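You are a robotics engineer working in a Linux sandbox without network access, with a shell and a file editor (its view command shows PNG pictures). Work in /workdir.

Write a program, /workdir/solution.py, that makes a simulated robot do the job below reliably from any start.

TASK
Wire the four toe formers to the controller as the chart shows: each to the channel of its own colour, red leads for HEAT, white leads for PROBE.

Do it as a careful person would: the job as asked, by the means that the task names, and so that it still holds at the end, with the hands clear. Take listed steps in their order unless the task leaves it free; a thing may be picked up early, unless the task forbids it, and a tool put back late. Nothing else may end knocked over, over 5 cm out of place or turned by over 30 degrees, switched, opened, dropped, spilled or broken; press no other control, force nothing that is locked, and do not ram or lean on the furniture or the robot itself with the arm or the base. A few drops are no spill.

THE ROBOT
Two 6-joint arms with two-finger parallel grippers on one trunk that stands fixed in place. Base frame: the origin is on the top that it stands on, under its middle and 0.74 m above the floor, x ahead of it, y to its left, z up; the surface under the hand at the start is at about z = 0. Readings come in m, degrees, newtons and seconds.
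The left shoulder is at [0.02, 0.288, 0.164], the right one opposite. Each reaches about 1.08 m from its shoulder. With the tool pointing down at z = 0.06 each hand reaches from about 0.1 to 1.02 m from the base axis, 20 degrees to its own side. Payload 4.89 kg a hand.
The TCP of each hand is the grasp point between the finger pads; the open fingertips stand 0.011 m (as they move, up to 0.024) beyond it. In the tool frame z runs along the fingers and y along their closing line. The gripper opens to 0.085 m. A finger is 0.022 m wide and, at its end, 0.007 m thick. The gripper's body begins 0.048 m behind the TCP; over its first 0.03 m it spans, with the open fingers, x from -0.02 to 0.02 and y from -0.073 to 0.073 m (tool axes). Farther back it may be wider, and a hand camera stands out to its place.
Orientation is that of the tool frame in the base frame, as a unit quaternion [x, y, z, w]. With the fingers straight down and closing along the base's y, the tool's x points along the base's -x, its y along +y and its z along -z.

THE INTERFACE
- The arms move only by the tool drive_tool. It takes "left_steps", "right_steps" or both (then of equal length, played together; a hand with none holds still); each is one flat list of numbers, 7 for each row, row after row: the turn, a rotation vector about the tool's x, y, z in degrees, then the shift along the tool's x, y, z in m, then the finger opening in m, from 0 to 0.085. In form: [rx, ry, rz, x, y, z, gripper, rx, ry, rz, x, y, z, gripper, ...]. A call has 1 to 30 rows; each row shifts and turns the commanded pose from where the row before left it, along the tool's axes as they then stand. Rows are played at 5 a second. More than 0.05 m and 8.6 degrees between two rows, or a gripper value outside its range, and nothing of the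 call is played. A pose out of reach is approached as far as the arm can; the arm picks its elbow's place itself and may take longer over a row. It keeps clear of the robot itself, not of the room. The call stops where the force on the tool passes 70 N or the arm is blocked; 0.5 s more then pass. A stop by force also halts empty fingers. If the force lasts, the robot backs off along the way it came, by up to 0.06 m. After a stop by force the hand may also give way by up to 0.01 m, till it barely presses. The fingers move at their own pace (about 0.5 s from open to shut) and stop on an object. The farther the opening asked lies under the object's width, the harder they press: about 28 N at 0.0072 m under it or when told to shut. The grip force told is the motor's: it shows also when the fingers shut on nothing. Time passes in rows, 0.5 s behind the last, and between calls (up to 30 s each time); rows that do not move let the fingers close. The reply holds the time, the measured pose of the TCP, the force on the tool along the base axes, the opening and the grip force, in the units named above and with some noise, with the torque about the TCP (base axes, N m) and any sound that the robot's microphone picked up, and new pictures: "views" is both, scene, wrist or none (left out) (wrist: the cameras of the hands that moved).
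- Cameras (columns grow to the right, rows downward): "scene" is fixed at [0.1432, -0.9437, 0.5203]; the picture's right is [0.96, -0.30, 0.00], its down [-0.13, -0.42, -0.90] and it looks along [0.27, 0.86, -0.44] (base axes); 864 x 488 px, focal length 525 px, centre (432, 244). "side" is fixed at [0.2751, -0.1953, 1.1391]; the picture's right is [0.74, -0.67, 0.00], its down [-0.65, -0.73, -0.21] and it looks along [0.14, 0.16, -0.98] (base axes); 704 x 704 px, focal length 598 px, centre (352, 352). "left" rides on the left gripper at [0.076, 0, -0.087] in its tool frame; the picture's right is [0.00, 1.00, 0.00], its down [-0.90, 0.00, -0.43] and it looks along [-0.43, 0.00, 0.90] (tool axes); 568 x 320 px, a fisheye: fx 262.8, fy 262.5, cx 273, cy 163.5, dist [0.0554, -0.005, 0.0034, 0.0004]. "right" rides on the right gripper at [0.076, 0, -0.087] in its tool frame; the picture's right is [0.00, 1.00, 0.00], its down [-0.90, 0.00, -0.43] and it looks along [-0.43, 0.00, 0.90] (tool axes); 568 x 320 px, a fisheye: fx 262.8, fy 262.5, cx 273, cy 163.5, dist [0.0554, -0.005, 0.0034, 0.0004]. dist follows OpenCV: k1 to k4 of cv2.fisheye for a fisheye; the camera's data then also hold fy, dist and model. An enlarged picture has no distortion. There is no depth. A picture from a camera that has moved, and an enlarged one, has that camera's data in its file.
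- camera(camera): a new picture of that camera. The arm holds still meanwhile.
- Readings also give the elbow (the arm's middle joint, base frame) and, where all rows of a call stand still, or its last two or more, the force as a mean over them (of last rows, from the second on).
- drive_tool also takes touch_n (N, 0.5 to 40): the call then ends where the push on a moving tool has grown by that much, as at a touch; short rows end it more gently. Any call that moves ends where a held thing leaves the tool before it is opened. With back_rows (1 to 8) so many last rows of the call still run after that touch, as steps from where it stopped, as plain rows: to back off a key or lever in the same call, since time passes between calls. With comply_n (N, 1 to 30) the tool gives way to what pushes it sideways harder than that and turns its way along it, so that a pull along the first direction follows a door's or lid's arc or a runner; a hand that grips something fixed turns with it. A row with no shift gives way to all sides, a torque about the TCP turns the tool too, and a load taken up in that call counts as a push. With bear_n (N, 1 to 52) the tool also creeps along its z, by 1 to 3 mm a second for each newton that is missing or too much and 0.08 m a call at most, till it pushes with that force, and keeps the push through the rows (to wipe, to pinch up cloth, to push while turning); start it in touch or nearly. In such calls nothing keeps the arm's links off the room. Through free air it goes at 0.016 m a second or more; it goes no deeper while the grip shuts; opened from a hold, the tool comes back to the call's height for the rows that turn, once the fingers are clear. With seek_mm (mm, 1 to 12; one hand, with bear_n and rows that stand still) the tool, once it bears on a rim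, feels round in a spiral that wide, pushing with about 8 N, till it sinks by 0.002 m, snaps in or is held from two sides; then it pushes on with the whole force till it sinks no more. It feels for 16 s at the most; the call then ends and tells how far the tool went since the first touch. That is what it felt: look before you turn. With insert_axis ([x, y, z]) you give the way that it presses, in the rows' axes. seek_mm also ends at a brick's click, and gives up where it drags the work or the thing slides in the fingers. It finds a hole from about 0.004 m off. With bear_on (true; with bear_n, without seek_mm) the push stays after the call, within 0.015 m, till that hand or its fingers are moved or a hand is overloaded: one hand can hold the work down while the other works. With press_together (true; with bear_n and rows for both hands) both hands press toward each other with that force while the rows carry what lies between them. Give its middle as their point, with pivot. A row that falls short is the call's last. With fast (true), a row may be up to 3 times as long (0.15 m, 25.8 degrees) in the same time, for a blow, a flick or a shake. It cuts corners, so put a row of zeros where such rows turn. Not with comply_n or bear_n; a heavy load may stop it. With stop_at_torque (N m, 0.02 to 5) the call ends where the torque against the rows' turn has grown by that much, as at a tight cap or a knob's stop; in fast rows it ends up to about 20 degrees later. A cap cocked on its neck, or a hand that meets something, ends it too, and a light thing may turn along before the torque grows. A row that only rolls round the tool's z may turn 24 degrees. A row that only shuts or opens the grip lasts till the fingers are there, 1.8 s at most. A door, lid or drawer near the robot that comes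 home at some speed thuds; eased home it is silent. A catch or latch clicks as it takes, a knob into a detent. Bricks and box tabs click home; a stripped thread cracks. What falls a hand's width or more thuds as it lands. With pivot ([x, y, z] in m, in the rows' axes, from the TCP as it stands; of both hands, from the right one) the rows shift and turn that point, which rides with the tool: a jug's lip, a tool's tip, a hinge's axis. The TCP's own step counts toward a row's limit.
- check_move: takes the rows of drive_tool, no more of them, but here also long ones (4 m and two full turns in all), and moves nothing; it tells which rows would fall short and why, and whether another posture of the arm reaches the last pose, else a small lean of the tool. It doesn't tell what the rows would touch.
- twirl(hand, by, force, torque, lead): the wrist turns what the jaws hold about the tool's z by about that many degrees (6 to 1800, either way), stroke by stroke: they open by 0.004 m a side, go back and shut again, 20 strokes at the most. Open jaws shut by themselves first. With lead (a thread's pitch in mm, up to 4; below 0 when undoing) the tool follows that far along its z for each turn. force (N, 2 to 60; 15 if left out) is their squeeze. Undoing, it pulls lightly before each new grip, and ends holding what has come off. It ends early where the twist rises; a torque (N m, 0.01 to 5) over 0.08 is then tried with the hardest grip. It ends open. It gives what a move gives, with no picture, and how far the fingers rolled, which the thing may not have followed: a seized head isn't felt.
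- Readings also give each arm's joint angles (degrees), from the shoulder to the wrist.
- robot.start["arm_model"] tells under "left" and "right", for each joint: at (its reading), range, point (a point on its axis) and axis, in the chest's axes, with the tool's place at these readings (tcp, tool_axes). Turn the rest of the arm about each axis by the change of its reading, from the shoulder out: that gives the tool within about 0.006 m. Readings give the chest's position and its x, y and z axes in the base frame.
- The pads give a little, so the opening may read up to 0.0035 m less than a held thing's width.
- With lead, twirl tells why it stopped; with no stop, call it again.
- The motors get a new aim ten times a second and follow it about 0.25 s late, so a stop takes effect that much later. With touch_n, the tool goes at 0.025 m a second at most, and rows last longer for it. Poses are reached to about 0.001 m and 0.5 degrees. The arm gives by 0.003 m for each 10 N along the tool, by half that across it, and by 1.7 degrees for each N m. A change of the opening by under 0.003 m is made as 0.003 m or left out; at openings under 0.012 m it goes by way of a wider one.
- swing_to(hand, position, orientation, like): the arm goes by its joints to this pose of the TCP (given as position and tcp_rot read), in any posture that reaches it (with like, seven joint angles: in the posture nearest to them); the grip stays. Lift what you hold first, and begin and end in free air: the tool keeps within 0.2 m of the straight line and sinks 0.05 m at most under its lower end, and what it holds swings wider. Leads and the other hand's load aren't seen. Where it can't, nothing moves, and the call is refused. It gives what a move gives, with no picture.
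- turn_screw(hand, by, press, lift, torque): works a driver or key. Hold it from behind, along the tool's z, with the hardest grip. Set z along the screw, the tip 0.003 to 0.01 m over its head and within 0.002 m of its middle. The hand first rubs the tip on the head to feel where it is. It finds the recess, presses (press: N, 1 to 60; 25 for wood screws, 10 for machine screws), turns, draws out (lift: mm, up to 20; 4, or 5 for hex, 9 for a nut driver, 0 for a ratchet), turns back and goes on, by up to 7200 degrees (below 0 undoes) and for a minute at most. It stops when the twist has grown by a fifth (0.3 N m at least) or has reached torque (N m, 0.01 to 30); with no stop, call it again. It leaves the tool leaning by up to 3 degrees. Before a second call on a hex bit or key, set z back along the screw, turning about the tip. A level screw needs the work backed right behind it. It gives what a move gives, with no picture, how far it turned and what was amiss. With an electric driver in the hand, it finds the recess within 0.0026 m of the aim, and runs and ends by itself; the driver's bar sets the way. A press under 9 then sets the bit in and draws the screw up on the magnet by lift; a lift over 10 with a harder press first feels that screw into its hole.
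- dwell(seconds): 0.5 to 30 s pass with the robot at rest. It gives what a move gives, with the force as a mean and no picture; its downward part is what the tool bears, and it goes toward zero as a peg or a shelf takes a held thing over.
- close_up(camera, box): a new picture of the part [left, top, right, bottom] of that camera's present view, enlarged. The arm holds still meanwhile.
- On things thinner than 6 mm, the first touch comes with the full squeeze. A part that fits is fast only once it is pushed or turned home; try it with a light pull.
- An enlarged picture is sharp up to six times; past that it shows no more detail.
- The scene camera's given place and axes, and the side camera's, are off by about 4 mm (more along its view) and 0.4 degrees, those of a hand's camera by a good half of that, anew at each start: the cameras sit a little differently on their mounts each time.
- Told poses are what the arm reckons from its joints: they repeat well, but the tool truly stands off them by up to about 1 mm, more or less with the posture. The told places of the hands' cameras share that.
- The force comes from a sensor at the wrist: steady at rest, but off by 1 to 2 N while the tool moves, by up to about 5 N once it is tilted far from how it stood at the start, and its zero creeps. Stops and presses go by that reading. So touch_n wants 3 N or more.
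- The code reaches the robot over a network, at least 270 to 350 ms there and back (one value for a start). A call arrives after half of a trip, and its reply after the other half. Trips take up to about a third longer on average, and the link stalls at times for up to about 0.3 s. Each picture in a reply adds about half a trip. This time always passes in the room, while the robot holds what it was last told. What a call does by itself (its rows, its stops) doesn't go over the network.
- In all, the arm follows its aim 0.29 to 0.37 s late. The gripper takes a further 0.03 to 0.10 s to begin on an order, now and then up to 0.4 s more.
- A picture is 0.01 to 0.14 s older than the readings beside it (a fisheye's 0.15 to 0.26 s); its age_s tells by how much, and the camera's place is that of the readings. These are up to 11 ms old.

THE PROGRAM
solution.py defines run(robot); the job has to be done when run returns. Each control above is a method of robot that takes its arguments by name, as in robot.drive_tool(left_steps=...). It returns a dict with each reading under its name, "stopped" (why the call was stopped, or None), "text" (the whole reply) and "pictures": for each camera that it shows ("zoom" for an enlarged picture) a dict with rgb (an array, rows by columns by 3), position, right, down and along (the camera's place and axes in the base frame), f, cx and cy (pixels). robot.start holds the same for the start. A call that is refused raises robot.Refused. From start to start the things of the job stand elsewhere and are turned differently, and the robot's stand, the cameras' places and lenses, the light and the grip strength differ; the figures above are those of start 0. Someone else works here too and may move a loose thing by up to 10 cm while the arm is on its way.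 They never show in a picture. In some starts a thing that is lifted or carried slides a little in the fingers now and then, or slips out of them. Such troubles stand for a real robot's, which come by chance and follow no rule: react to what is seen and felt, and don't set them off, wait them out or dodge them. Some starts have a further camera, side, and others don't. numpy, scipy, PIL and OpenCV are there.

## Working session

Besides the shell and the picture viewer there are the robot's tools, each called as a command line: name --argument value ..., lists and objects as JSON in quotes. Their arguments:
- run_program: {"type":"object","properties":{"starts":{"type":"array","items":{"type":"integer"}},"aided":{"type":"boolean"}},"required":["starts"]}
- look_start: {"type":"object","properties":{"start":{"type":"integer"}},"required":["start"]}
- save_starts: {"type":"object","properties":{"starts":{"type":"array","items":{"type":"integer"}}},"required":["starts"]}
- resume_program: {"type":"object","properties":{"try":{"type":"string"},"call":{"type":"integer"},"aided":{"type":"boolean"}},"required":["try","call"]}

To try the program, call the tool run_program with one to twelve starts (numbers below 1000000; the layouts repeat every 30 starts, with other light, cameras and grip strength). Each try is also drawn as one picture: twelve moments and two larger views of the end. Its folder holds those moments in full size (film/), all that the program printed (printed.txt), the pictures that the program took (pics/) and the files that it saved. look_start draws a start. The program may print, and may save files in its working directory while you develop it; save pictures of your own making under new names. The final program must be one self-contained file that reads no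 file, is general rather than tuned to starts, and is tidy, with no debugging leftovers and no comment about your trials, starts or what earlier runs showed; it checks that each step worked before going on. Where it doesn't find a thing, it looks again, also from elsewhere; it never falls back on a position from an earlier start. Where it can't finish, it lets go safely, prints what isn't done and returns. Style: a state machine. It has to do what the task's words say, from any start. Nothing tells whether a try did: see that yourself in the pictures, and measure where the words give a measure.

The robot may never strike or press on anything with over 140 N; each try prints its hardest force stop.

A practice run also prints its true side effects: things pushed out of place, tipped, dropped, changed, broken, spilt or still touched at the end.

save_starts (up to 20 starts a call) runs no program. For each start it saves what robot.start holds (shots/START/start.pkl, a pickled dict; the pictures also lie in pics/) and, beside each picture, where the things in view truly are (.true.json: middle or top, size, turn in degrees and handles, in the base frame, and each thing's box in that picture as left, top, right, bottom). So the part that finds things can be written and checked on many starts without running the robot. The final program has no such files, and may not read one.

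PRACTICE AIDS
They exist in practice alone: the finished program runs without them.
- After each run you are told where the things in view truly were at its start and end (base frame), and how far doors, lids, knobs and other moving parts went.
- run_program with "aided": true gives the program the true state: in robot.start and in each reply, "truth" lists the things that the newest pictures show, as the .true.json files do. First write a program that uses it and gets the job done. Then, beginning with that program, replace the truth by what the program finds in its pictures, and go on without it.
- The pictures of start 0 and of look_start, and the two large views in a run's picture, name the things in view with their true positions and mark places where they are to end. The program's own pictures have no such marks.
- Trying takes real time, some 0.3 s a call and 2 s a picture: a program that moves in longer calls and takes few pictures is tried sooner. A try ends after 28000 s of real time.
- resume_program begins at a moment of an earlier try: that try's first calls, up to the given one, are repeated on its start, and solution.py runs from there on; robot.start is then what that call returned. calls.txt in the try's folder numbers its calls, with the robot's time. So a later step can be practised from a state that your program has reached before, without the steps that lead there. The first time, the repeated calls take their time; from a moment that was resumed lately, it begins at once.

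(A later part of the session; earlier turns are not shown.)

```bash
cd /workdir; ls; wc -l src/*.py dev/*.py solution.py; ls runs | tail -30; ls runs/017_start4/state_* | head -5
```

```text
__pycache__
dev
pics
runs
shots
solution.py
src
src_v1
src_v2
src_v3
start0
v
    53 src/a_head.py
    90 src/b_geom.py
    35 src/c_calib.py
   115 src/d_panel.py
   275 src/e_bench.py
   220 src/f_arm.py
    89 src/g_plan.py
   466 src/h_job.py
    40 dev/base0.py
    20 dev/cal0.py
    18 dev/cal1.py
    49 dev/e_ins.py
    47 dev/e_ins2.py
     5 dev/ed.py
    36 dev/ex1.py
    25 dev/ex2.py
    20 dev/ex3.py
    42 dev/exlib.py
    70 dev/exp1.py
    12 dev/g1.py
    27 dev/g2.py
   376 dev/h_keep.py
    76 dev/hooks.py
    78 dev/hooks_v3.py
    26 dev/layouts.py
    16 dev/mont.py
    37 dev/replay.py
    24 dev/sh.py
     7 dev/show1.py
  1343 dev/sol.py
  1320 dev/solution_014.py
    41 dev/t_bench.py
    24 dev/t_cal2.py
    31 dev/t_cal3.py
    28 dev/t_cross.py
    21 dev/t_ext.py
    16 dev/t_off.py
    34 dev/t_plan.py
    14 dev/t_ports.py
    23 dev/t_trail.py
    17 dev/t_w.py
    41 dev/util.py
  1419 solution.py
  6766 total
014_start13
014_start14
014_start15
014_start16
014_start4
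014_start6
014_start7
014_start8
015_start11
016_start0
017_start1
017_start10
017_start11
017_start12
017_start13
017_start14
017_start15
017_start16
017_start4
017_start6
017_start7
017_start8
018_start0
018_start10
018_start11
018_start13
018_start15
018_start4
018_start5
018_start6
runs/017_start4/state_014.pkl
runs/017_start4/state_027.pkl
runs/017_start4/state_041.pkl
runs/017_start4/state_060.pkl
runs/017_start4/state_076.pkl
```

```bash
cd /workdir; cat src/a_head.py src/b_geom.py src/g_plan.py src/f_arm.py
```

```text
"""Wires four toe formers to the controller channels of their own colours.

Red leads join the HEAT sockets, white leads the PROBE sockets. The hand cameras find
the sockets, the plugs and the run of each lead; a state machine then takes the plugs
one by one from the bench to their sockets. Lengths are in m, angles in degrees.
"""
import itertools
from dataclasses import astuple, dataclass
from enum import Enum, auto
from functools import cached_property

import cv2
import numpy as np
from scipy.ndimage import map_coordinates
from scipy.spatial.transform import Rotation

UP = np.array([0.0, 0.0, 1.0])
FORMERS = 4
KINDS = ("red", "white")
SOCKET_NAME = {"red": "HEAT", "white": "PROBE"}

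# Plugs and leads.
BODY_LENGTH, BODY_WIDTH, PLUG_TOP, BOOT_LENGTH = 0.028, 0.014, 0.014, 0.010
PIN_LENGTH = {"red": 0.010, "white": 0.014}
CABLE_LENGTH, CABLE_WIDTH = 0.33, 0.0025    # the width as the squeezing pads read it
SINGLE_COST = 10.0      # of leaving a plug without a mate, in the units of Bench.trace
UNTRACED_COST = 23.0    # of pairing two plugs whose cable cannot be followed all the way

# Controller and formers.
SOCKET_HEIGHT, SOCKET_PITCH, SEAT_DEPTH = 0.035, 0.030, 0.002
HOLE_RADIUS = {"red": 0.0030, "white": 0.0020}

# Gripper: the pads' size, and how far they reach past the TCP when nearly shut.
PAD_HALF_WIDTH, PAD_THICKNESS, PAD_LENGTH, PAD_REACH = 0.011, 0.007, 0.037, 0.0236

# Handling. Heights are those of the fingertips.
WORK_TILT = 12.0        # keeps the gripper's body off the controller while a plug goes in
LEAST_TILT = 5.0        # does so too if the plug is held far back, and reaches nearer to the arm's base
BENCH_HEIGHT = 0.0022   # just clear of the bench
CABLE_HEIGHT = 0.0057   # just clear of a cable that lies on it
PLUG_HEIGHT = 0.0164    # just clear of a plug that lies on it
CARRY_HEIGHT = 0.065    # a carried plug passes over those already plugged in
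FREE_HEIGHT = 0.21      # above the formers, and beyond the reach of any finished lead
HOIST_HEIGHT = 0.44     # a lead that is held by one plug hangs free of everything
PUSH_FORCES = (30.0, 34.0, 34.0, 34.0)
CLOSE_EYE, SURVEY_EYE = 0.337, 0.505

# Planning. Places are given as (depth, across) from the middle of the row of sockets.
LAY_BY = {1: (-0.085, -0.13), -1: (0.08, -0.51)}    # where each arm lays leads aside: the bench is longer on the right
WORK_AREA = (-0.03, 0.29)   # from and to how far outward the bench must be bare while a side is wired
LAY_LENGTH = 0.20           # how far the hand travels while it lays a hanging lead out
MAX_TROUBLES = 5            # with one plug, before it is left where it is
MAX_SETBACKS = 14           # with one link, before the other work goes first


# ---------------------------------------------------------------- geometry

def heading_axes(yaw):
    """The level unit vectors along and to the left of a heading."""
    c, s = np.cos(np.radians(yaw)), np.sin(np.radians(yaw))
    return np.array([c, s, 0.0]), np.array([-s, c, 0.0])


def yaw_of(vector):
    return float(np.degrees(np.arctan2(vector[1], vector[0])))


def wrap(angle):
    return (angle + 180.0) % 360.0 - 180.0


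def at_height(point, z):
    return np.array([point[0], point[1], z])


def gap(a, b):
    """The distance between points as seen from above."""
    return np.linalg.norm(a[..., :2] - b[..., :2], axis=-1)


def outside(point, centre, radius):
    """A point, pushed outward if it lies within an upright cylinder."""
    return point + at_height(point - centre, 0) * max(0.0, radius / gap(point, centre) - 1)


def ramp(value, full):
    """Rises from 0 to 1 while the value goes from 0 to `full`."""
    return np.clip(value / full, 0, 1)


def lattice(*axes):
    """All combinations of the given coordinates, one point to a row."""
    return np.stack(np.meshgrid(*axes, indexing="ij"), -1).reshape(-1, len(axes))


def span(low, high, step):
    return np.linspace(low, high, int(round((high - low) / step)) + 1)


def tool_rotation(yaw=0.0, tilt=0.0):
    """Fingers down, camera behind them; `tilt` swings the fingertips towards the heading."""
    return Rotation.from_euler("ZY", [yaw, -tilt], degrees=True) * Rotation.from_quat([0, 1, 0, 0])


def sample(image, uv):
    """Values of a one-channel image at (column, row) positions."""
    return map_coordinates(image, [uv[..., 1], uv[..., 0]], order=1, mode="nearest")


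def blur(image, sigma):
    return cv2.GaussianBlur(image, (0, 0), sigma)


class Picture:
    """An enlarged (undistorted) picture with its camera."""

    def __init__(self, data, shift=0.0):
        self.rgb = data["rgb"].astype(np.float32) + 4.0
        self.position = np.array(data["position"], float) + shift
        self.axes = np.array([data["right"], data["down"], data["along"]], float)
        self.focal, self.centre = data["f"], np.array([data["cx"], data["cy"]]) - 0.5

    def project(self, points):
        q = (points - self.position) @ self.axes.T
        return self.centre + self.focal * q[..., :2] / np.maximum(q[..., 2:], 1e-3)

    def on_plane(self, uv, point, normal):
        """Where the ray through a pixel meets a plane."""
        ray = np.append((np.asarray(uv) - self.centre) / self.focal, 1.0) @ self.axes
        return self.position + ray * ((point - self.position) @ normal) / (ray @ normal)

    def warp(self, points):
        """The colours at a grid of points, and which of them lie within the picture."""
        uv = self.project(points).astype(np.float32)
        inside = np.all((uv >= 1) & (uv <= np.array(self.rgb.shape[1::-1]) - 2), axis=-1)
        return cv2.remap(self.rgb, uv[..., 0], uv[..., 1], cv2.INTER_LINEAR,
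                         borderMode=cv2.BORDER_REPLICATE), inside


def redness(rgb):
    """About 1 on red plastic and 0 on all other colours here."""
    ratio = np.log(rgb[..., 0] / np.maximum(rgb[..., 1], rgb[..., 2]))
    return np.clip((ratio - 0.25) / 0.5, 0, 1)


# ---------------------------------------------------------------- planning

@dataclass(eq=False)
class Socket:
    kind: str
    place: np.ndarray
    yaw: float
    pushed_home: bool = False
    filled: bool = False        # pushed home, and not seen empty since

    def plug(self, short=0.0):
        """A plug in this socket, or so far short of it."""
        back = BODY_LENGTH / 2 - SEAT_DEPTH + short
        return Plug(self.kind, self.place - back * heading_axes(self.yaw)[0], self.yaw)


@dataclass(eq=False)
class Link:
    """Two sockets that one lead has to join, the former's first."""
    name: str
    kind: str
    sockets: list
    side: int
    postponed: bool = False

    @property
    def free(self):
        return [socket for socket in self.sockets if not socket.filled]

    @property
    def width(self):
        return gap(self.sockets[0].place, self.sockets[1].place)

    @cached_property
    def loop(self):
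        """About where the lead will hang once both plugs are in, from right to left."""
        left, right = self.sockets[::self.side]
        a, b = right.plug().tail, left.plug().tail
        t = span(0, 1, 0.02)[:, None]
        ahead = heading_axes(left.yaw)[0]
        curves = [a + (b - a) * t * t * (3 - 2 * t) - ahead * 3 * t * (1 - t) * pull for pull in span(0.05, 0.25, 0.01)]
        curve = min(curves, key=lambda c: abs(gap(c[1:], c[:-1]).sum() - CABLE_LENGTH))
        return np.vstack([np.linspace(right.place, a, 5), curve, np.linspace(b, left.place, 5)])

    def clearance(self, points):
        """How far points lie outside that loop; below zero within it."""
        ahead, left = heading_axes(self.sockets[0].yaw)
        within = points @ ahead > np.interp(points @ left, self.loop @ left, self.loop @ ahead, np.inf, np.inf)
        return np.where(within, -1, 1) * gap(points[:, None], self.loop).min(1)


def colour_name(colour):
    hue = cv2.cvtColor(colour[None, None].astype(np.float32), cv2.COLOR_RGB2HSV)[0, 0, 0]
    hues = {"yellow": 50, "green": 130, "blue": 220, "purple": 275}
    return min(hues, key=lambda name: abs(wrap(hue - hues[name])))


def make_links(row, pairs):
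    links = []
    for pair, kind in itertools.product(pairs, KINDS):
        side = 1 if row.across(pair[0].middle + pair[1].middle - row.middle) > 0 else -1
        places = sorted((port.sockets[kind] for port in pair), key=lambda place: -side * row.across(place))
        links.append(Link(f"{colour_name(pair[0].colour)} {SOCKET_NAME[kind]}", kind,
                          [Socket(kind, place, row.yaw) for place in places], side))
    return sorted(links, key=lambda link: -link.width)


@dataclass
class Step:
    """A plug to be taken, and the link that it is for; without one, its lead is laid aside."""
    plug: Plug
    link: Link = None

    @property
    def socket(self):
        return self.link.free[0]

    @property
    def tethered(self):
        """Whether the plug's mate already sits in a socket."""
        return self.link is not None and len(self.link.free) == 1


def laying_way(start, end, yaw, tilt):
    """Poses that set the hanging plug of a lead down below `start`, and then lay its cable out towards `end`."""
    shares, heights = (0.0, 0.0, 0.2, 0.5, 0.8, 1.0), (HOIST_HEIGHT, 0.38, 0.31, 0.21, 0.11, CARRY_HEIGHT)
    return [Pose(at_height(start + share * (end - start), z), yaw, tilt) for share, z in zip(shares, heights)]


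# ---------------------------------------------------------------- arms

@dataclass
class Pose:
    """Where the hand is: the point between the fingertips, its heading and its tilt."""
    tip: np.ndarray
    yaw: float = 0.0
    tilt: float = 0.0

    @property
    def rotation(self):
        return tool_rotation(self.yaw, self.tilt)

    @property
    def tcp(self):
        return self.tip - self.rotation.apply([0, 0, PAD_REACH])

    def shifted(self, shift):
        return Pose(self.tip + shift, self.yaw, self.tilt)

    def at_height(self, z):
        return Pose(at_height(self.tip, z), self.yaw, self.tilt)

    def touches(self, points, opening):
        """Whether the hand would meet any of the points on its way down to this pose."""
        half = opening / 2
        sections = [(0.000, 0.005, 0.012, half + 0.008), (0.005, 0.012, 0.012, half + 0.012),     # from, to (up the
                    (0.012, 0.035, 0.014, half + 0.015), (0.035, 0.060, 0.019, half + 0.034),     # tool), half depth,
                    (0.060, 0.100, 0.022, 0.070), (0.100, 0.300, 0.045, 0.070)]                   # half width
        for lift in (0.0, 0.03, 0.06):
            x, y, z = self.rotation.inv().apply(points - self.tip - lift * UP).T
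            hit = (-z > 0.09) & (x > 0) & (x < 0.115) & (np.abs(y) < 0.03)
            for low, high, depth, width in sections:
                hit |= (low < -z) & (-z <= high) & (np.abs(x) < depth) & (np.abs(y) < width)
            if hit.any():
                return True
        return False


def clearing(height, tilt):
    """The height of the fingertips at which their lowest edge is at the given one."""
    return height + PAD_HALF_WIDTH * np.sin(np.radians(abs(tilt)))


def nearest_reach(tilt):
    """How near to the axis of its base an arm can take a plug that points ahead."""
    return 0.26 + 0.005 * tilt


@dataclass
class Grasp:
    """Where the fingers close. With an entry, they come down shut there and push hanging cables aside on the way."""
    pose: Pose
    opening: float
    entry: Pose = None
    width: float = BODY_WIDTH   # what the opening reads while the grasp holds


class Arm:
    """One arm with its gripper and hand camera. It keeps track of the commanded pose."""

    def __init__(self, robot, name):
        self.robot, self.name, self.reply = robot, name, robot.start
        self.side = 1 if name == "left" else -1
        self.position, self.rotation = self.measured()
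        self.opening = 0.085
        self.lens = robot.start["pictures"][name]
        self.eye = self.rotation.inv().apply(self.lens["position"] - self.position)
        self.eye_axes = self.rotation.inv().apply([self.lens[axis] for axis in ("right", "down", "along")])
        self.eye_error = np.zeros(3)
        self.base = np.array(robot.start["chest position"]) + robot.start["arm_model"][name]["point"][0]

    def reading(self, key):
        return np.array(self.reply[f"{self.name}_{key}"], float)

    @property
    def pose(self):
        """The commanded pose."""
        along, across = self.rotation.apply([[0, 0, 1], [0, 1, 0]])
        yaw = yaw_of(across) - 90.0
        tilt = np.degrees(np.arctan2(along @ heading_axes(yaw)[0], -along[2]))
        return Pose(self.position + PAD_REACH * along, wrap(yaw), tilt)

    def measured(self):
        return self.reading("position"), Rotation.from_quat(self.reading("tcp_rot"))

    @property
    def tip(self):
        position, rotation = self.measured()
        return position + rotation.apply([0, 0, PAD_REACH])

    @property
    def width(self):
        return float(self.reading("grip_width"))

    def rows(self, poses, stride, turn=8.0):
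        """The rows that lead through the poses in straight lines."""
        rows, position, rotation = [], self.position, self.rotation
        for pose in poses:
            shift, spin = pose.tcp - position, (rotation.inv() * pose.rotation).as_rotvec()
            count = int(max(1, np.ceil(np.linalg.norm(shift) / stride), np.ceil(np.degrees(np.linalg.norm(spin)) / turn)))
            for _ in range(count):
                rows.append([*np.degrees(spin / count), *rotation.inv().apply(shift / count), self.opening])
                rotation = rotation * Rotation.from_rotvec(spin / count)
            position = pose.tcp
        return rows

    def still(self, count):
        return [[0, 0, 0, 0, 0, 0, self.opening]] * count

    def steps(self, rows):
        return {f"{self.name}_steps": [float(value) for row in rows for value in row]}

    def drive(self, rows, **options):
        """Plays rows; tells whether they all ran."""
        for first in range(0, len(rows), 30):
            self.reply = self.robot.drive_tool(**self.steps(rows[first:first + 30]), views="none", **options)
            if self.reply["stopped"]:
                self.position, self.rotation = self.measured()
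                return False
        return True

    def move(self, *poses, opening=None, stride=0.045, rest=1, **options):
        """Goes through the poses; tells whether the last one was reached."""
        if opening is not None:
            self.opening = opening
        if not self.drive(self.rows(poses, stride) + self.still(rest), **options):
            return False
        self.position, self.rotation = poses[-1].tcp, poses[-1].rotation
        position, rotation = self.measured()
        if np.linalg.norm(position - self.position) > 0.005 or (rotation.inv() * self.rotation).magnitude() > 0.05:
            self.position, self.rotation = position, rotation
            return False
        return True

    def reaches(self, *poses):
        return "fall short" not in self.robot.check_move(**self.steps(self.rows(poses, 0.3, 60.0)))["text"]

    def grip(self, opening):
        self.opening = opening
        self.drive(self.still(2))

    def take(self, grasp):
        """Brings the fingers down to a grasp and shuts them; tells whether they got there."""
        pose, entry = grasp.pose, grasp.entry
        if entry:
            free = (self.move(entry.at_height(0.12), entry.at_height(0.042), opening=0.0, rest=0)
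                    and self.move(entry, pose.at_height(entry.tip[2]), stride=0.005, rest=0, touch_n=7.0))
            self.grip(grasp.opening)
        else:
            free = self.move(pose.at_height(0.12), pose.at_height(0.024), opening=grasp.opening, rest=0)
        unloaded = self.reading("contact_force")[2]
        if free and not self.move(pose, stride=0.004, rest=2, touch_n=5.0):
            self.move(self.pose.shifted(0.001 * UP), rest=2)
        if not free or self.tip[2] > pose.tip[2] + 0.0045 or self.reading("contact_force")[2] > unloaded + 2.0:
            return False
        self.grip(0.0)
        return True

    def let_go(self, opening, warily=False):
        """Opens a little and lifts off; warily, it rises so slowly that a cable round the fingers slides off them."""
        self.grip(opening)
        self.move(self.pose.shifted(0.03 * UP), stride=0.015, rest=0)
        for _ in range(5 * warily):
            if self.move(self.pose.at_height(FREE_HEIGHT), stride=0.006, rest=0, touch_n=5.0):
                break

    def rise(self):
        """Goes straight up out of the cables, with the fingers as they are."""
        if self.pose.tip[2] < FREE_HEIGHT - 0.01:
            self.move(self.pose.at_height(FREE_HEIGHT), stride=0.03, rest=0)

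    def skirt(self, start, end):
        """Poses from one to another that keep out of the ring round the arm's base where it cannot reach."""
        poses = []
        for share in span(0.25, 1.0, 0.25):
            tip, yaw, tilt = (a + share * (b - a) for a, b in zip(astuple(start), astuple(end)))
            poses.append(Pose(outside(tip, self.base, nearest_reach(max(end.tilt, LEAST_TILT))), yaw, tilt))
        return poses

    def push(self, direction, force, search):
        """Presses along a direction and feels round for a hole; tells whether a snap was heard."""
        axis = [float(value) for value in self.rotation.inv().apply(direction)]
        self.drive(self.still(2), bear_n=force, seek_mm=search, insert_axis=axis)
        self.position, self.rotation = self.measured()
        return "snap" in self.reply["text"]

    def camera_over(self, point, height, yaw=0.0):
        """The upright pose that puts the hand camera straight above a point."""
        offset = tool_rotation(yaw).apply(self.eye - [0, 0, PAD_REACH])
        return Pose(at_height(point, height) - offset, yaw)

    def look(self, points):
        """An enlarged picture that just takes in the given points."""
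        position, rotation = self.measured()
        q = (np.array(points, float) - position - rotation.apply(self.eye)) @ rotation.apply(self.eye_axes).T
        flat = q[:, :2] / q[:, 2:]
        middle, half = (flat.min(0) + flat.max(0)) / 2, np.ptp(flat, axis=0).max() / 2
        edges = middle + [[-half, 0], [half, 0]]
        radius = np.linalg.norm(edges, axis=1, keepdims=True)
        angle = np.arctan(radius)
        bent = angle * np.polyval([*self.lens["dist"][::-1], 1.0], angle ** 2)
        pixels = edges / radius * bent * self.lens["f"] + [self.lens["cx"], self.lens["cy"]]
        height, width = self.lens["rgb"].shape[:2]
        row = int(np.clip(pixels[:, 1].mean(), 6, height - 6))
        box = [int(np.clip(pixels[0, 0], 0, width - 20)), row - 5, int(np.clip(pixels[1, 0], 20, width)), row + 5]
        reply = self.robot.close_up(camera=self.name, box=box)
        return Picture(reply["pictures"]["zoom"], rotation.apply(self.eye_error))

    def calibrate(self):
        """Finds where the hand camera truly sits; tells whether the fingers were made out."""
        position, rotation = self.measured()
        self.eye_error = np.zeros(3)
        picture = self.look(position + rotation.apply([[0, -0.035, 0.015], [0, 0.035, 0.015]]))
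        error, contrast = camera_offset(picture, position, rotation, self.opening)
        if contrast > 0.2:
            self.eye_error = error
        return contrast > 0.2
```

```bash
cd /workdir; cat src/h_job.py
```

```text
# ---------------------------------------------------------------- the job

class State(Enum):
    CALIBRATE = auto()      # find where the hand cameras truly sit
    FIND_SOCKETS = auto()   # find the sockets and pair them by colour
    SURVEY = auto()         # find the plugs and which of them share a lead
    CHOOSE = auto()         # pick the next plug and where it goes
    INSPECT = auto()        # look at that plug from close by and plan the grasp
    PINCH = auto()          # plan a grasp of its cable instead
    TAKE = auto()
    HOIST = auto()          # lift the whole lead off the bench
    LAY_ASIDE = auto()      # lay the hanging lead out of the way
    BRING = auto()          # lay the hanging lead out in front of its sockets
    CARRY = auto()          # take the second plug of a lead to its socket
    INSERT = auto()
    PUT_DOWN = auto()       # lay the second plug back on the bench
    VERIFY = auto()         # see that every socket of this side holds its plug
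    FINISH = auto()


class Wiring:
    """The state machine. Each state is a method that returns the next state."""

    # The arms work in turns, each on its own side. The first turn only makes room for the left arm's lay-by.
    TURNS = (-1, 1, -1, 1, -1)

    def __init__(self, robot):
        self.arms = {1: Arm(robot, "left"), -1: Arm(robot, "right")}
        self.row, self.links = None, []
        self.bench, self.loose = None, []
        self.turn, self.setbacks, self.fruitless_looks = 0, 0, 0
        self.laid_aside = dict.fromkeys(KINDS, 0)
        self.troubles = []      # places where a grasp failed or was not possible
        self.step, self.grasp, self.hold = None, None, None

    def run(self):
        state = State.CALIBRATE
        while state is not None:
            state = getattr(self, state.name.lower())()

    @property
    def side(self):
        return self.TURNS[self.turn]

    @property
    def arm(self):
        return self.arms[self.side]

    def outward(self, point):
        return self.side * self.row.across(point)

    def sockets(self):
        return [socket for link in self.links for socket in link.sockets]

    def open_links(self):
        return [link for link in self.links if link.side == self.side and link.free and not link.postponed]

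    def troubles_at(self, point):
        return sum(gap(point, place) < 0.012 for place in self.troubles)

    def setback(self, what):
        print(f"A {self.step.plug.kind} plug {what}.")
        self.setbacks += 1

    # ------------------------------------------------------------ looking

    def calibrate(self):
        for side, arm in self.arms.items():
            for x, y, z in ((0.33, 0.17, 0.12), (0.33, 0.10, 0.16), (0.36, 0.22, 0.22)):
                arm.move(Pose(np.array([x, side * y, z])), opening=0.03, rest=2)
                if arm.calibrate():
                    break
            self.park(arm)
        return State.FIND_SOCKETS

    def find_sockets(self):
        ports = []
        for x, y in ((0.36, 0.17), (0.33, 0.30), (0.40, 0.10), (0.30, 0.20)):
            for side, arm in self.arms.items():
                arm.move(Pose(np.array([x, side * y, 0.21]), tilt=20.0), opening=0.085, rest=2)
                ports = merge_ports(ports + find_ports(arm.look(
                    [(x + 0.13, side * y + shift, SOCKET_HEIGHT) for shift in (-0.27, 0.27)])))
                self.park(arm)
            pairs = pair_by_colour(ports)
            if pairs:
                self.row = Row(ports)
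                self.links = make_links(self.row, pairs)
                return State.SURVEY
        return State.FINISH

    def park(self, arm):
        """Takes an arm up and out of the other one's way."""
        arm.rise()
        arm.move(Pose(np.array([0.42, arm.side * 0.50 - 0.04, 0.40])), rest=0)

    def viewpoints(self):
        """Where the camera looks from, one after another while something is not found."""
        middle = 0.20 * self.side - 0.05
        depth, across = LAY_BY[self.side]
        return [(-0.175, middle), (depth / 2 - 0.13, across + 0.04), (-0.15, middle + 0.13), (-0.20, middle - 0.13), (-0.24, middle)]

    def view_bench(self, depth, across):
        """Maps a part of the bench, and notes which of its plugs still sit in their sockets."""
        eye = self.row.point(depth, across, 0.0)
        self.arm.rise()
        self.arm.move(self.arm.camera_over(eye, SURVEY_EYE), opening=0.085, rest=2)
        corners = np.array([(-0.21, 0, 0), (0.27, 0, 0), (0, -0.21, 0), (0, 0.21, 0)])
        pictures = [self.arm.look(eye + [0, shift, 0] + corners) for shift in (-0.19 * self.side, 0.19 * self.side)]
        self.bench = Bench(pictures, eye - [0.22, 0.40, 0], eye + [0.31, 0.40, 0], 0.001, self.row)
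        for socket in self.sockets():
            if socket.pushed_home and abs(socket.place[1] - eye[1]) < 0.28:
                socket.filled = self.bench.shows_seated(socket.plug())

    def loose_plugs(self, bench, kind):
        seated = [bench.flatten(socket.plug().centre) for socket in self.sockets() if socket.filled and socket.kind == kind]
        return [plug for plug in bench.find_plugs(kind)
                if all(gap(plug.centre, place) > (0.016 if plug.score > 0.65 else 0.028) for place in seated)]

    def survey(self):
        if not self.open_links():
            return State.VERIFY
        self.view_bench(*self.viewpoints()[self.fruitless_looks])
        self.loose = []
        for kind in KINDS:
            plugs = self.loose_plugs(self.bench, kind)[:9]
            seated = [socket.plug() for link in self.links if link.kind == kind and link.free
                      for socket in link.sockets if socket.filled]
            find_mates(self.bench, plugs + [Plug(kind, self.bench.flatten(plug.centre), plug.yaw) for plug in seated])
            self.loose += [plug for plug in plugs if plug.mate or plug.score > 0.6]
        return State.CHOOSE

    def verify(self):
        if self.turn > 0:
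            self.view_bench(-0.175, 0.17 * self.side)
            if self.open_links():
                return State.SURVEY
        self.park(self.arm)
        if self.turn + 1 == len(self.TURNS) or not any(link.free for link in self.links):
            return State.FINISH
        self.turn, self.setbacks, self.fruitless_looks, self.troubles = self.turn + 1, 0, 0, []
        for link in self.links:
            link.postponed = False
        return State.SURVEY

    # ------------------------------------------------------------ planning

    def choose(self):
        links = sorted(self.open_links(), key=lambda link: len(link.free))
        if not links:
            return State.VERIFY
        if self.turn == 0:
            steps = self.clearing_steps()
        else:
            steps = self.second_steps(links[0]) if len(links[0].free) == 1 else self.first_steps(links)
        steps = [step for step in steps if self.troubles_at(step.plug.centre) < MAX_TROUBLES]
        if steps and self.setbacks < MAX_SETBACKS:
            self.step, self.fruitless_looks = min(steps, key=lambda step: self.difficulty(step.plug)), 0
            return State.INSPECT
        if self.turn == 0:
            return State.VERIFY
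        self.fruitless_looks += 1
        if steps or self.fruitless_looks == len(self.viewpoints()):
            links[0].postponed, self.setbacks, self.fruitless_looks = True, 0, 0
        return State.SURVEY

    def may_hang_on(self, plug, link):
        """Whether a loose plug may be the other end of the lead that is plugged into one socket of a link."""
        seated = [socket.place for socket in link.sockets if socket.filled]
        if len(seated) != 1 or plug.kind != link.kind:
            return False
        if plug.mate:
            return plug.mate not in self.loose and gap(plug.mate.centre, seated[0]) < 0.03
        return gap(plug.centre, seated[0]) < CABLE_LENGTH and self.outward(plug.centre) > WORK_AREA[0] - 0.04

    def free_plugs(self):
        """The loose plugs within this arm's range whose leads are loose as well."""
        return [plug for plug in self.loose if self.outward(plug.centre) > -0.28
                and self.troubles_at(plug.centre) < MAX_TROUBLES
                and not any(self.may_hang_on(plug, link) for link in self.links)]

    def leads_in_the_way(self):
        """The loose leads with a plug in the work area, or where a finished lead will hang."""
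        plugs = self.free_plugs()
        return {frozenset({plug, plug.mate} & set(plugs)) for plug in plugs
                if WORK_AREA[0] < self.outward(plug.centre) < WORK_AREA[1]
                or any(link.clearance(plug.centre[None])[0] < 0.03 for link in self.open_links())}

    def clearing_steps(self):
        """Ways to lay aside a lead that is in the way, if this side will need it."""
        def outward(lead):
            return np.mean([self.outward(plug.centre) for plug in lead])

        steps = []
        for kind in KINDS:
            leads = [lead for lead in self.leads_in_the_way() if outward(lead) > 0 and next(iter(lead)).kind == kind]
            needed = max(0, FORMERS // 2 - self.laid_aside[kind])
            steps += [Step(plug) for lead in sorted(leads, key=outward, reverse=True)[:needed] for plug in lead]
        return steps

    def first_steps(self, links):
        """Ways to begin a link. The wide ones go first, since their cables hang close to the housings."""
        due = {link.kind: link for link in links if link.width > links[0].width - 0.05}
        in_the_way = self.leads_in_the_way()
        if not in_the_way:
            return [Step(plug, due[plug.kind]) for plug in self.free_plugs() if plug.kind in due]
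        return [Step(plug, due.get(plug.kind) if len(in_the_way) == 1 else None) for lead in in_the_way for plug in lead]

    def second_steps(self, link):
        plugs = [plug for plug in self.loose if self.may_hang_on(plug, link)]
        return [Step(plug, link) for plug in [plug for plug in plugs if plug.mate] or plugs]

    def difficulty(self, plug):
        """What speaks against taking a plug next. A lead is best held by its outer plug: then its cable needs no twist."""
        crowding = self.bench.crowding(self.bench.clutter(plug), plug, -0.004, 0.020)
        nearness = nearest_reach(WORK_TILT) - gap(plug.centre, self.arm.base)
        return (2.5 * self.troubles_at(plug.centre) + 2.0 * ramp(crowding - 10, 60) + 2.0 * ramp(nearness, 0.08)
                + 3.0 * ramp(abs(plug.yaw) - 80, 40) + 1.0 * (self.side * plug.curl < 0) + 0.7 * self.bench.is_overlain(plug)
                + 2.0 * (plug.score < 0.65) + abs(self.outward(plug.centre)))

    def free_spot(self, depth, across, yaw):
        """A spot on the bench for the held plug, near a given place, with room round it and no plugs under its cable."""
        row, bench, (ahead, left) = self.row, self.bench, heading_axes(yaw)
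        spots = row.point(*lattice(depth + span(-0.02, 0.02, 0.01), across + span(-0.09, 0.09, 0.01)).T, 0.0)
        body = spots[:, None] + span(-0.03, 0.02, 0.01)[:, None] * ahead
        room = bench.value(bench.clearance(bench.clutter(self.step.plug)), body).min(1)
        cost = 4.0 * ramp(0.034 - room, 0.03) + 4.0 * gap(spots, row.point(depth, across, 0.0))
        cost += 4.0 * ramp(0.37 - gap(spots, self.arms[-self.side].base), 0.02)
        for other in self.loose:
            cost += 0.5 * ((np.abs((spots - other.centre) @ ahead - 0.14) < 0.14) & (np.abs((spots - other.centre) @ left) < 0.03))
        return spots[np.argmin(cost)]

    def obstacles(self, plugs):
        """Points on what the hand must not touch: the housings, loose plugs, seated ones and their stiff cable ends."""
        seated = [socket.plug().outline(0.024) for socket in self.sockets() if socket.filled]
        return np.concatenate([self.row.roof()] + seated + [plug.outline() for plug in plugs if plug.score > 0.6])

    def entry_for(self, view, pose, height, obstacles):
        """Where the shut fingers can come down beside the cables over a pose, to slide in at the given height."""
        for spot in view.bare_spots(pose)[:60]:
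            entry = Pose(at_height(spot, clearing(height, pose.tilt)), pose.yaw, pose.tilt)
            halfway = entry.shifted(at_height(pose.tip - spot, 0) / 2)
            if not entry.touches(obstacles, 0.0) and not halfway.touches(obstacles, 0.0):
                return entry
        return pose.at_height(clearing(height, pose.tilt))

    def plan_grasp(self, view, plug, obstacles, failed_before):
        """The least crowded grasp of a plug that is in reach and has nothing in the hand's way, if there is one."""
        clutter = view.clutter(plug)
        overhung = view.area(clutter, plug, -0.028, 0.042, 0.018) > 12
        crowding = {(along, opening): view.crowding(clutter, plug, along, opening)
                    for opening in ((0.022, 0.019) if overhung else (0.026, 0.022, 0.019)) for along in (-0.004, -0.001, -0.007)}
        for tilt in (WORK_TILT, LEAST_TILT, -4.0, -14.0, -25.0):
            for along, opening in sorted(crowding, key=lambda grip: crowding[grip] > 6):
                crowded = failed_before or crowding[along, opening] > 6
                pose = Pose(at_height(plug.at(along), clearing(CABLE_HEIGHT if crowded else BENCH_HEIGHT, tilt)), plug.yaw, tilt)
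                if (tilt == LEAST_TILT and along > -0.007) or pose.touches(obstacles, opening):
                    continue
                if not self.arm.reaches(pose.at_height(0.12), pose):
                    break
                return Grasp(pose, opening, self.entry_for(view, pose, PLUG_HEIGHT, obstacles) if crowded or overhung else None)
        return None

    # ------------------------------------------------------------ handling

    def close_view(self, point, yaw):
        self.arm.rise()
        self.arm.move(self.arm.camera_over(point, CLOSE_EYE, float(np.clip(yaw, -60, 60))), opening=0.026, rest=2)
        picture = self.arm.look(point + lattice([-0.055, 0.055], [-0.055, 0.055], [0]))
        return Bench([picture], point - 0.055, point + 0.055, 0.0005, self.row)

    def inspect(self):
        """A plug that has twice been impossible to take is taken by its cable."""
        expected = self.step.plug
        troubles = self.troubles_at(expected.centre)
        if troubles in (2, 4):
            return State.PINCH
        self.troubles.append(expected.centre)
        view = self.close_view(expected.centre, expected.yaw)
        plug = view.find_again(expected)
        if plug.score < 0.55:
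            self.setback("is not where it was seen")
            return State.SURVEY
        plug.cable, self.step.plug = expected.cable, plug
        others = [other for kind in KINDS for other in self.loose_plugs(view, kind) if gap(other.centre, plug.centre) > 0.01]
        others += [other for other in self.loose if gap(other.centre, plug.centre) > 0.04]
        self.grasp = self.plan_grasp(view, plug, self.obstacles(others), troubles > 0)
        if self.grasp:
            return State.TAKE
        self.troubles.append(expected.centre)
        return State.CHOOSE

    def pinch(self):
        """The cable is taken near its plug and away from other things."""
        plug = self.step.plug
        self.setback("is hemmed in, so its cable is taken")
        self.troubles.append(plug.centre)
        obstacles = self.obstacles([other for other in self.loose if other is not plug])
        cable = np.column_stack([plug.cable, np.zeros(len(plug.cable))])
        clutter = self.bench.clutter(plug) & ~self.bench.stroke(cable[:40], 0.008)
        places = [Plug(plug.kind, cable[i], yaw_of(cable[i - 3] - cable[i + 3])) for i in range(5, 30)]
        places.sort(key=lambda place: self.bench.crowding(clutter, place, 0.0, 0.016) + 1500 * gap(place.centre, plug.tail)
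                    + 150 * self.troubles_at(place.centre))
        for place, tilt in itertools.product(places, (0.0, WORK_TILT, -15.0, -28.0)):
            pose = Pose(at_height(place.centre, clearing(0.001, tilt)), wrap(place.yaw + 180 * (abs(place.yaw) > 110)), tilt)
            if not pose.touches(obstacles, 0.016) and self.arm.reaches(pose.at_height(0.12), pose):
                view = self.close_view(pose.tip, pose.yaw)
                found = view.find_cable(place)
                pose = pose.shifted(found.centre - place.centre)
                overhung = view.area(view.clutter(found), found, -0.014, 0.014, 0.014) > 30
                entry = self.entry_for(view, pose, PLUG_HEIGHT, obstacles) if overhung else None
                self.grasp = Grasp(pose, 0.016, entry, CABLE_WIDTH)
                self.troubles.append(place.centre)
                return State.TAKE
        return State.CHOOSE

    def holding(self):
        return abs(self.arm.width - self.grasp.width) < 0.0015

    def take(self):
        """A plug that is not held fit for plugging in is laid down where it can be taken better."""
        arm, step = self.arm, self.step
        if not (arm.take(self.grasp) and self.holding()):
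            self.setback("could not be taken")
            arm.let_go(self.grasp.opening, warily=True)
            return State.SURVEY
        self.hold = step.plug.local(arm.tip)[0], arm.tip[2] - step.plug.centre[2]
        fit = self.grasp.width == BODY_WIDTH and self.grasp.pose.tilt >= LEAST_TILT
        if step.tethered:
            return State.CARRY if fit else State.PUT_DOWN
        if not fit:
            step.link = None
        return State.HOIST

    def lost(self):
        self.setback("slipped out of the fingers")
        self.arm.let_go(0.022)
        return State.SURVEY

    def hoist(self):
        """Leads that lie on this one slide off it. Where it may be caught on a finished one, the pull is watched."""
        arm, row, here = self.arm, self.row, self.arm.pose
        cable = np.column_stack([self.step.plug.cable, np.zeros(len(self.step.plug.cable))])
        wary = any(link.clearance(cable).min() < 0.01 for link in self.links if not link.free)
        lifted = here.at_height(0.05)
        top = Pose(row.point(min(row.depth(here.tip), -0.16), row.across(here.tip), HOIST_HEIGHT), row.yaw, max(here.tilt, 0.0))
        options = {"stride": 0.006, "touch_n": 5.0} if wary else {"stride": 0.025}
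        free = arm.move(lifted, *arm.skirt(lifted, top), rest=2, **options)
        if not self.holding():
            return self.lost()
        if not free and arm.tip[2] < HOIST_HEIGHT - 0.05:
            self.setback("is caught with its lead")
            arm.move(lifted, stride=0.025, rest=0)
            return self.set_down()
        return State.BRING if self.step.link else State.LAY_ASIDE

    def lay_out(self, start, end):
        """Takes the hanging lead over `start` and lays it out from there; tells whether the hand got to `end`."""
        arm = self.arm
        way = laying_way(start, end, self.row.yaw, arm.pose.tilt)
        arm.move(*arm.skirt(arm.pose, way[0]), stride=0.03, rest=4)
        return arm.move(*way[1:], stride=0.02, rest=0)

    def set_down(self):
        """Lowers what is held till it lies on something, and lets it go."""
        arm = self.arm
        arm.move(arm.pose.at_height(0.035), rest=0)
        arm.move(arm.pose.at_height(self.grasp.pose.tip[2]), stride=0.004, touch_n=3.0)
        arm.let_go(0.022)
        return State.SURVEY

    def lay_aside(self):
        spot = self.free_spot(*LAY_BY[self.side], self.row.yaw)
        start = spot - LAY_LENGTH * self.row.ahead
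        for arm in self.arms.values():
            start = outside(start, arm.base, nearest_reach(WORK_TILT))
        self.lay_out(start, spot)
        if not self.holding():
            return self.lost()
        self.laid_aside[self.step.plug.kind] += 1
        self.setbacks += 1
        return self.set_down()

    def holding_pose(self, plug, pitch=0.0):
        """The pose in which the held plug lies as given, or is pitched up about the end of its pin."""
        nose = BODY_LENGTH / 2 + PIN_LENGTH[plug.kind]
        along, rise = self.hold
        offset = Rotation.from_euler("ZY", [plug.yaw, -pitch], degrees=True).apply([along - nose, 0, rise])
        return Pose(plug.at(nose) + offset, plug.yaw, self.grasp.pose.tilt + pitch)

    def bring(self):
        """The held plug is for the former; its mate comes to lie in front of the controller."""
        across = self.row.across(self.step.socket.place)
        self.lay_out(self.row.point(-0.105, across - self.side * LAY_LENGTH, 0.0), self.row.point(-0.10, across, 0.0))
        return State.INSERT

    def way_to(self, goal):
        """The poses that lift the held plug, back it off the housings and bring the hand over a goal."""
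        lifted = self.arm.pose.at_height(CARRY_HEIGHT)
        clear = Pose(lifted.tip - max(0.0, self.row.depth(lifted.tip) + 0.08) * self.row.ahead, lifted.yaw, goal.tilt)
        return [lifted, clear, *self.arm.skirt(clear, goal.at_height(CARRY_HEIGHT))]

    def carry(self):
        goal = Pose(self.row.point(-0.11, self.row.across(self.step.socket.place), 0.0), self.row.yaw, self.grasp.pose.tilt)
        self.arm.move(*self.way_to(goal), stride=0.025, rest=0)
        return State.INSERT

    def insert(self):
        arm, step, socket = self.arm, self.step, self.step.socket
        standoff = self.holding_pose(socket.plug(PIN_LENGTH[socket.kind] + 0.014))
        if self.holding() and arm.move(standoff.shifted(0.015 * UP), standoff, stride=0.025, rest=2) and self.push_home(socket):
            if step.tethered:
                self.setbacks, self.troubles = 0, []
            socket.pushed_home = socket.filled = True
            arm.let_go(0.019)
            return State.SURVEY
        if not self.holding():
            return self.lost()
        self.setback(f"did not snap into its socket of {step.link.name}")
        if step.tethered:
            return State.PUT_DOWN
        step.link = None
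        return State.HOIST

    def push_home(self, socket):
        """A plug that hangs nose down jams, and the hand then ends up high: the next push pitches it up."""
        arm, row = self.arm, self.row
        picture = arm.look([socket.place + 0.016 * UP, socket.place - 0.08 * row.ahead])
        place, contrast = find_hole(picture, socket.place, socket.kind, 0.005)
        if contrast > 0.4:
            socket.place = place
        short, pitch = PIN_LENGTH[socket.kind] + 0.006, 3.0
        for attempt, force in enumerate(PUSH_FORCES):
            ready = self.holding_pose(socket.plug(short), pitch)
            if not (arm.move(ready, stride=0.01, rest=0) and self.holding()):
                break
            if arm.push(row.ahead, force, 10.0 if attempt else 7.0):
                return True
            rise = arm.tip[2] - ready.tip[2]
            pitch = np.clip(pitch + (6.0 if rise > 0.0008 else -4.0 if rise < -0.002 else 2.0), -2.0, 15.0)
            arm.move(arm.pose.shifted((ready.tip - arm.tip) @ row.ahead * row.ahead), stride=0.01, rest=0)
        return False

    def put_down(self):
        seated = next(socket for socket in self.step.link.sockets if socket.filled)
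        toward = np.sign(self.row.across(self.step.socket.place) - self.row.across(seated.place))
        yaw = self.row.yaw + 50.0 * toward
        spot = self.free_spot(-0.16, self.row.across(seated.place) + 0.15 * toward, yaw)
        self.arm.move(*self.way_to(Pose(spot, yaw, max(self.grasp.pose.tilt, 0.0))), stride=0.025, rest=0)
        if not self.holding():
            return self.lost()
        self.setbacks += 1
        return self.set_down()

    def finish(self):
        if not self.links:
            print("Not done: the sockets of the four formers and their channels were not found.")
        for link in self.links:
            if link.free:
                print(f"Not done: {link.name}")
        return None


def run(robot):
    Wiring(robot).run()
```

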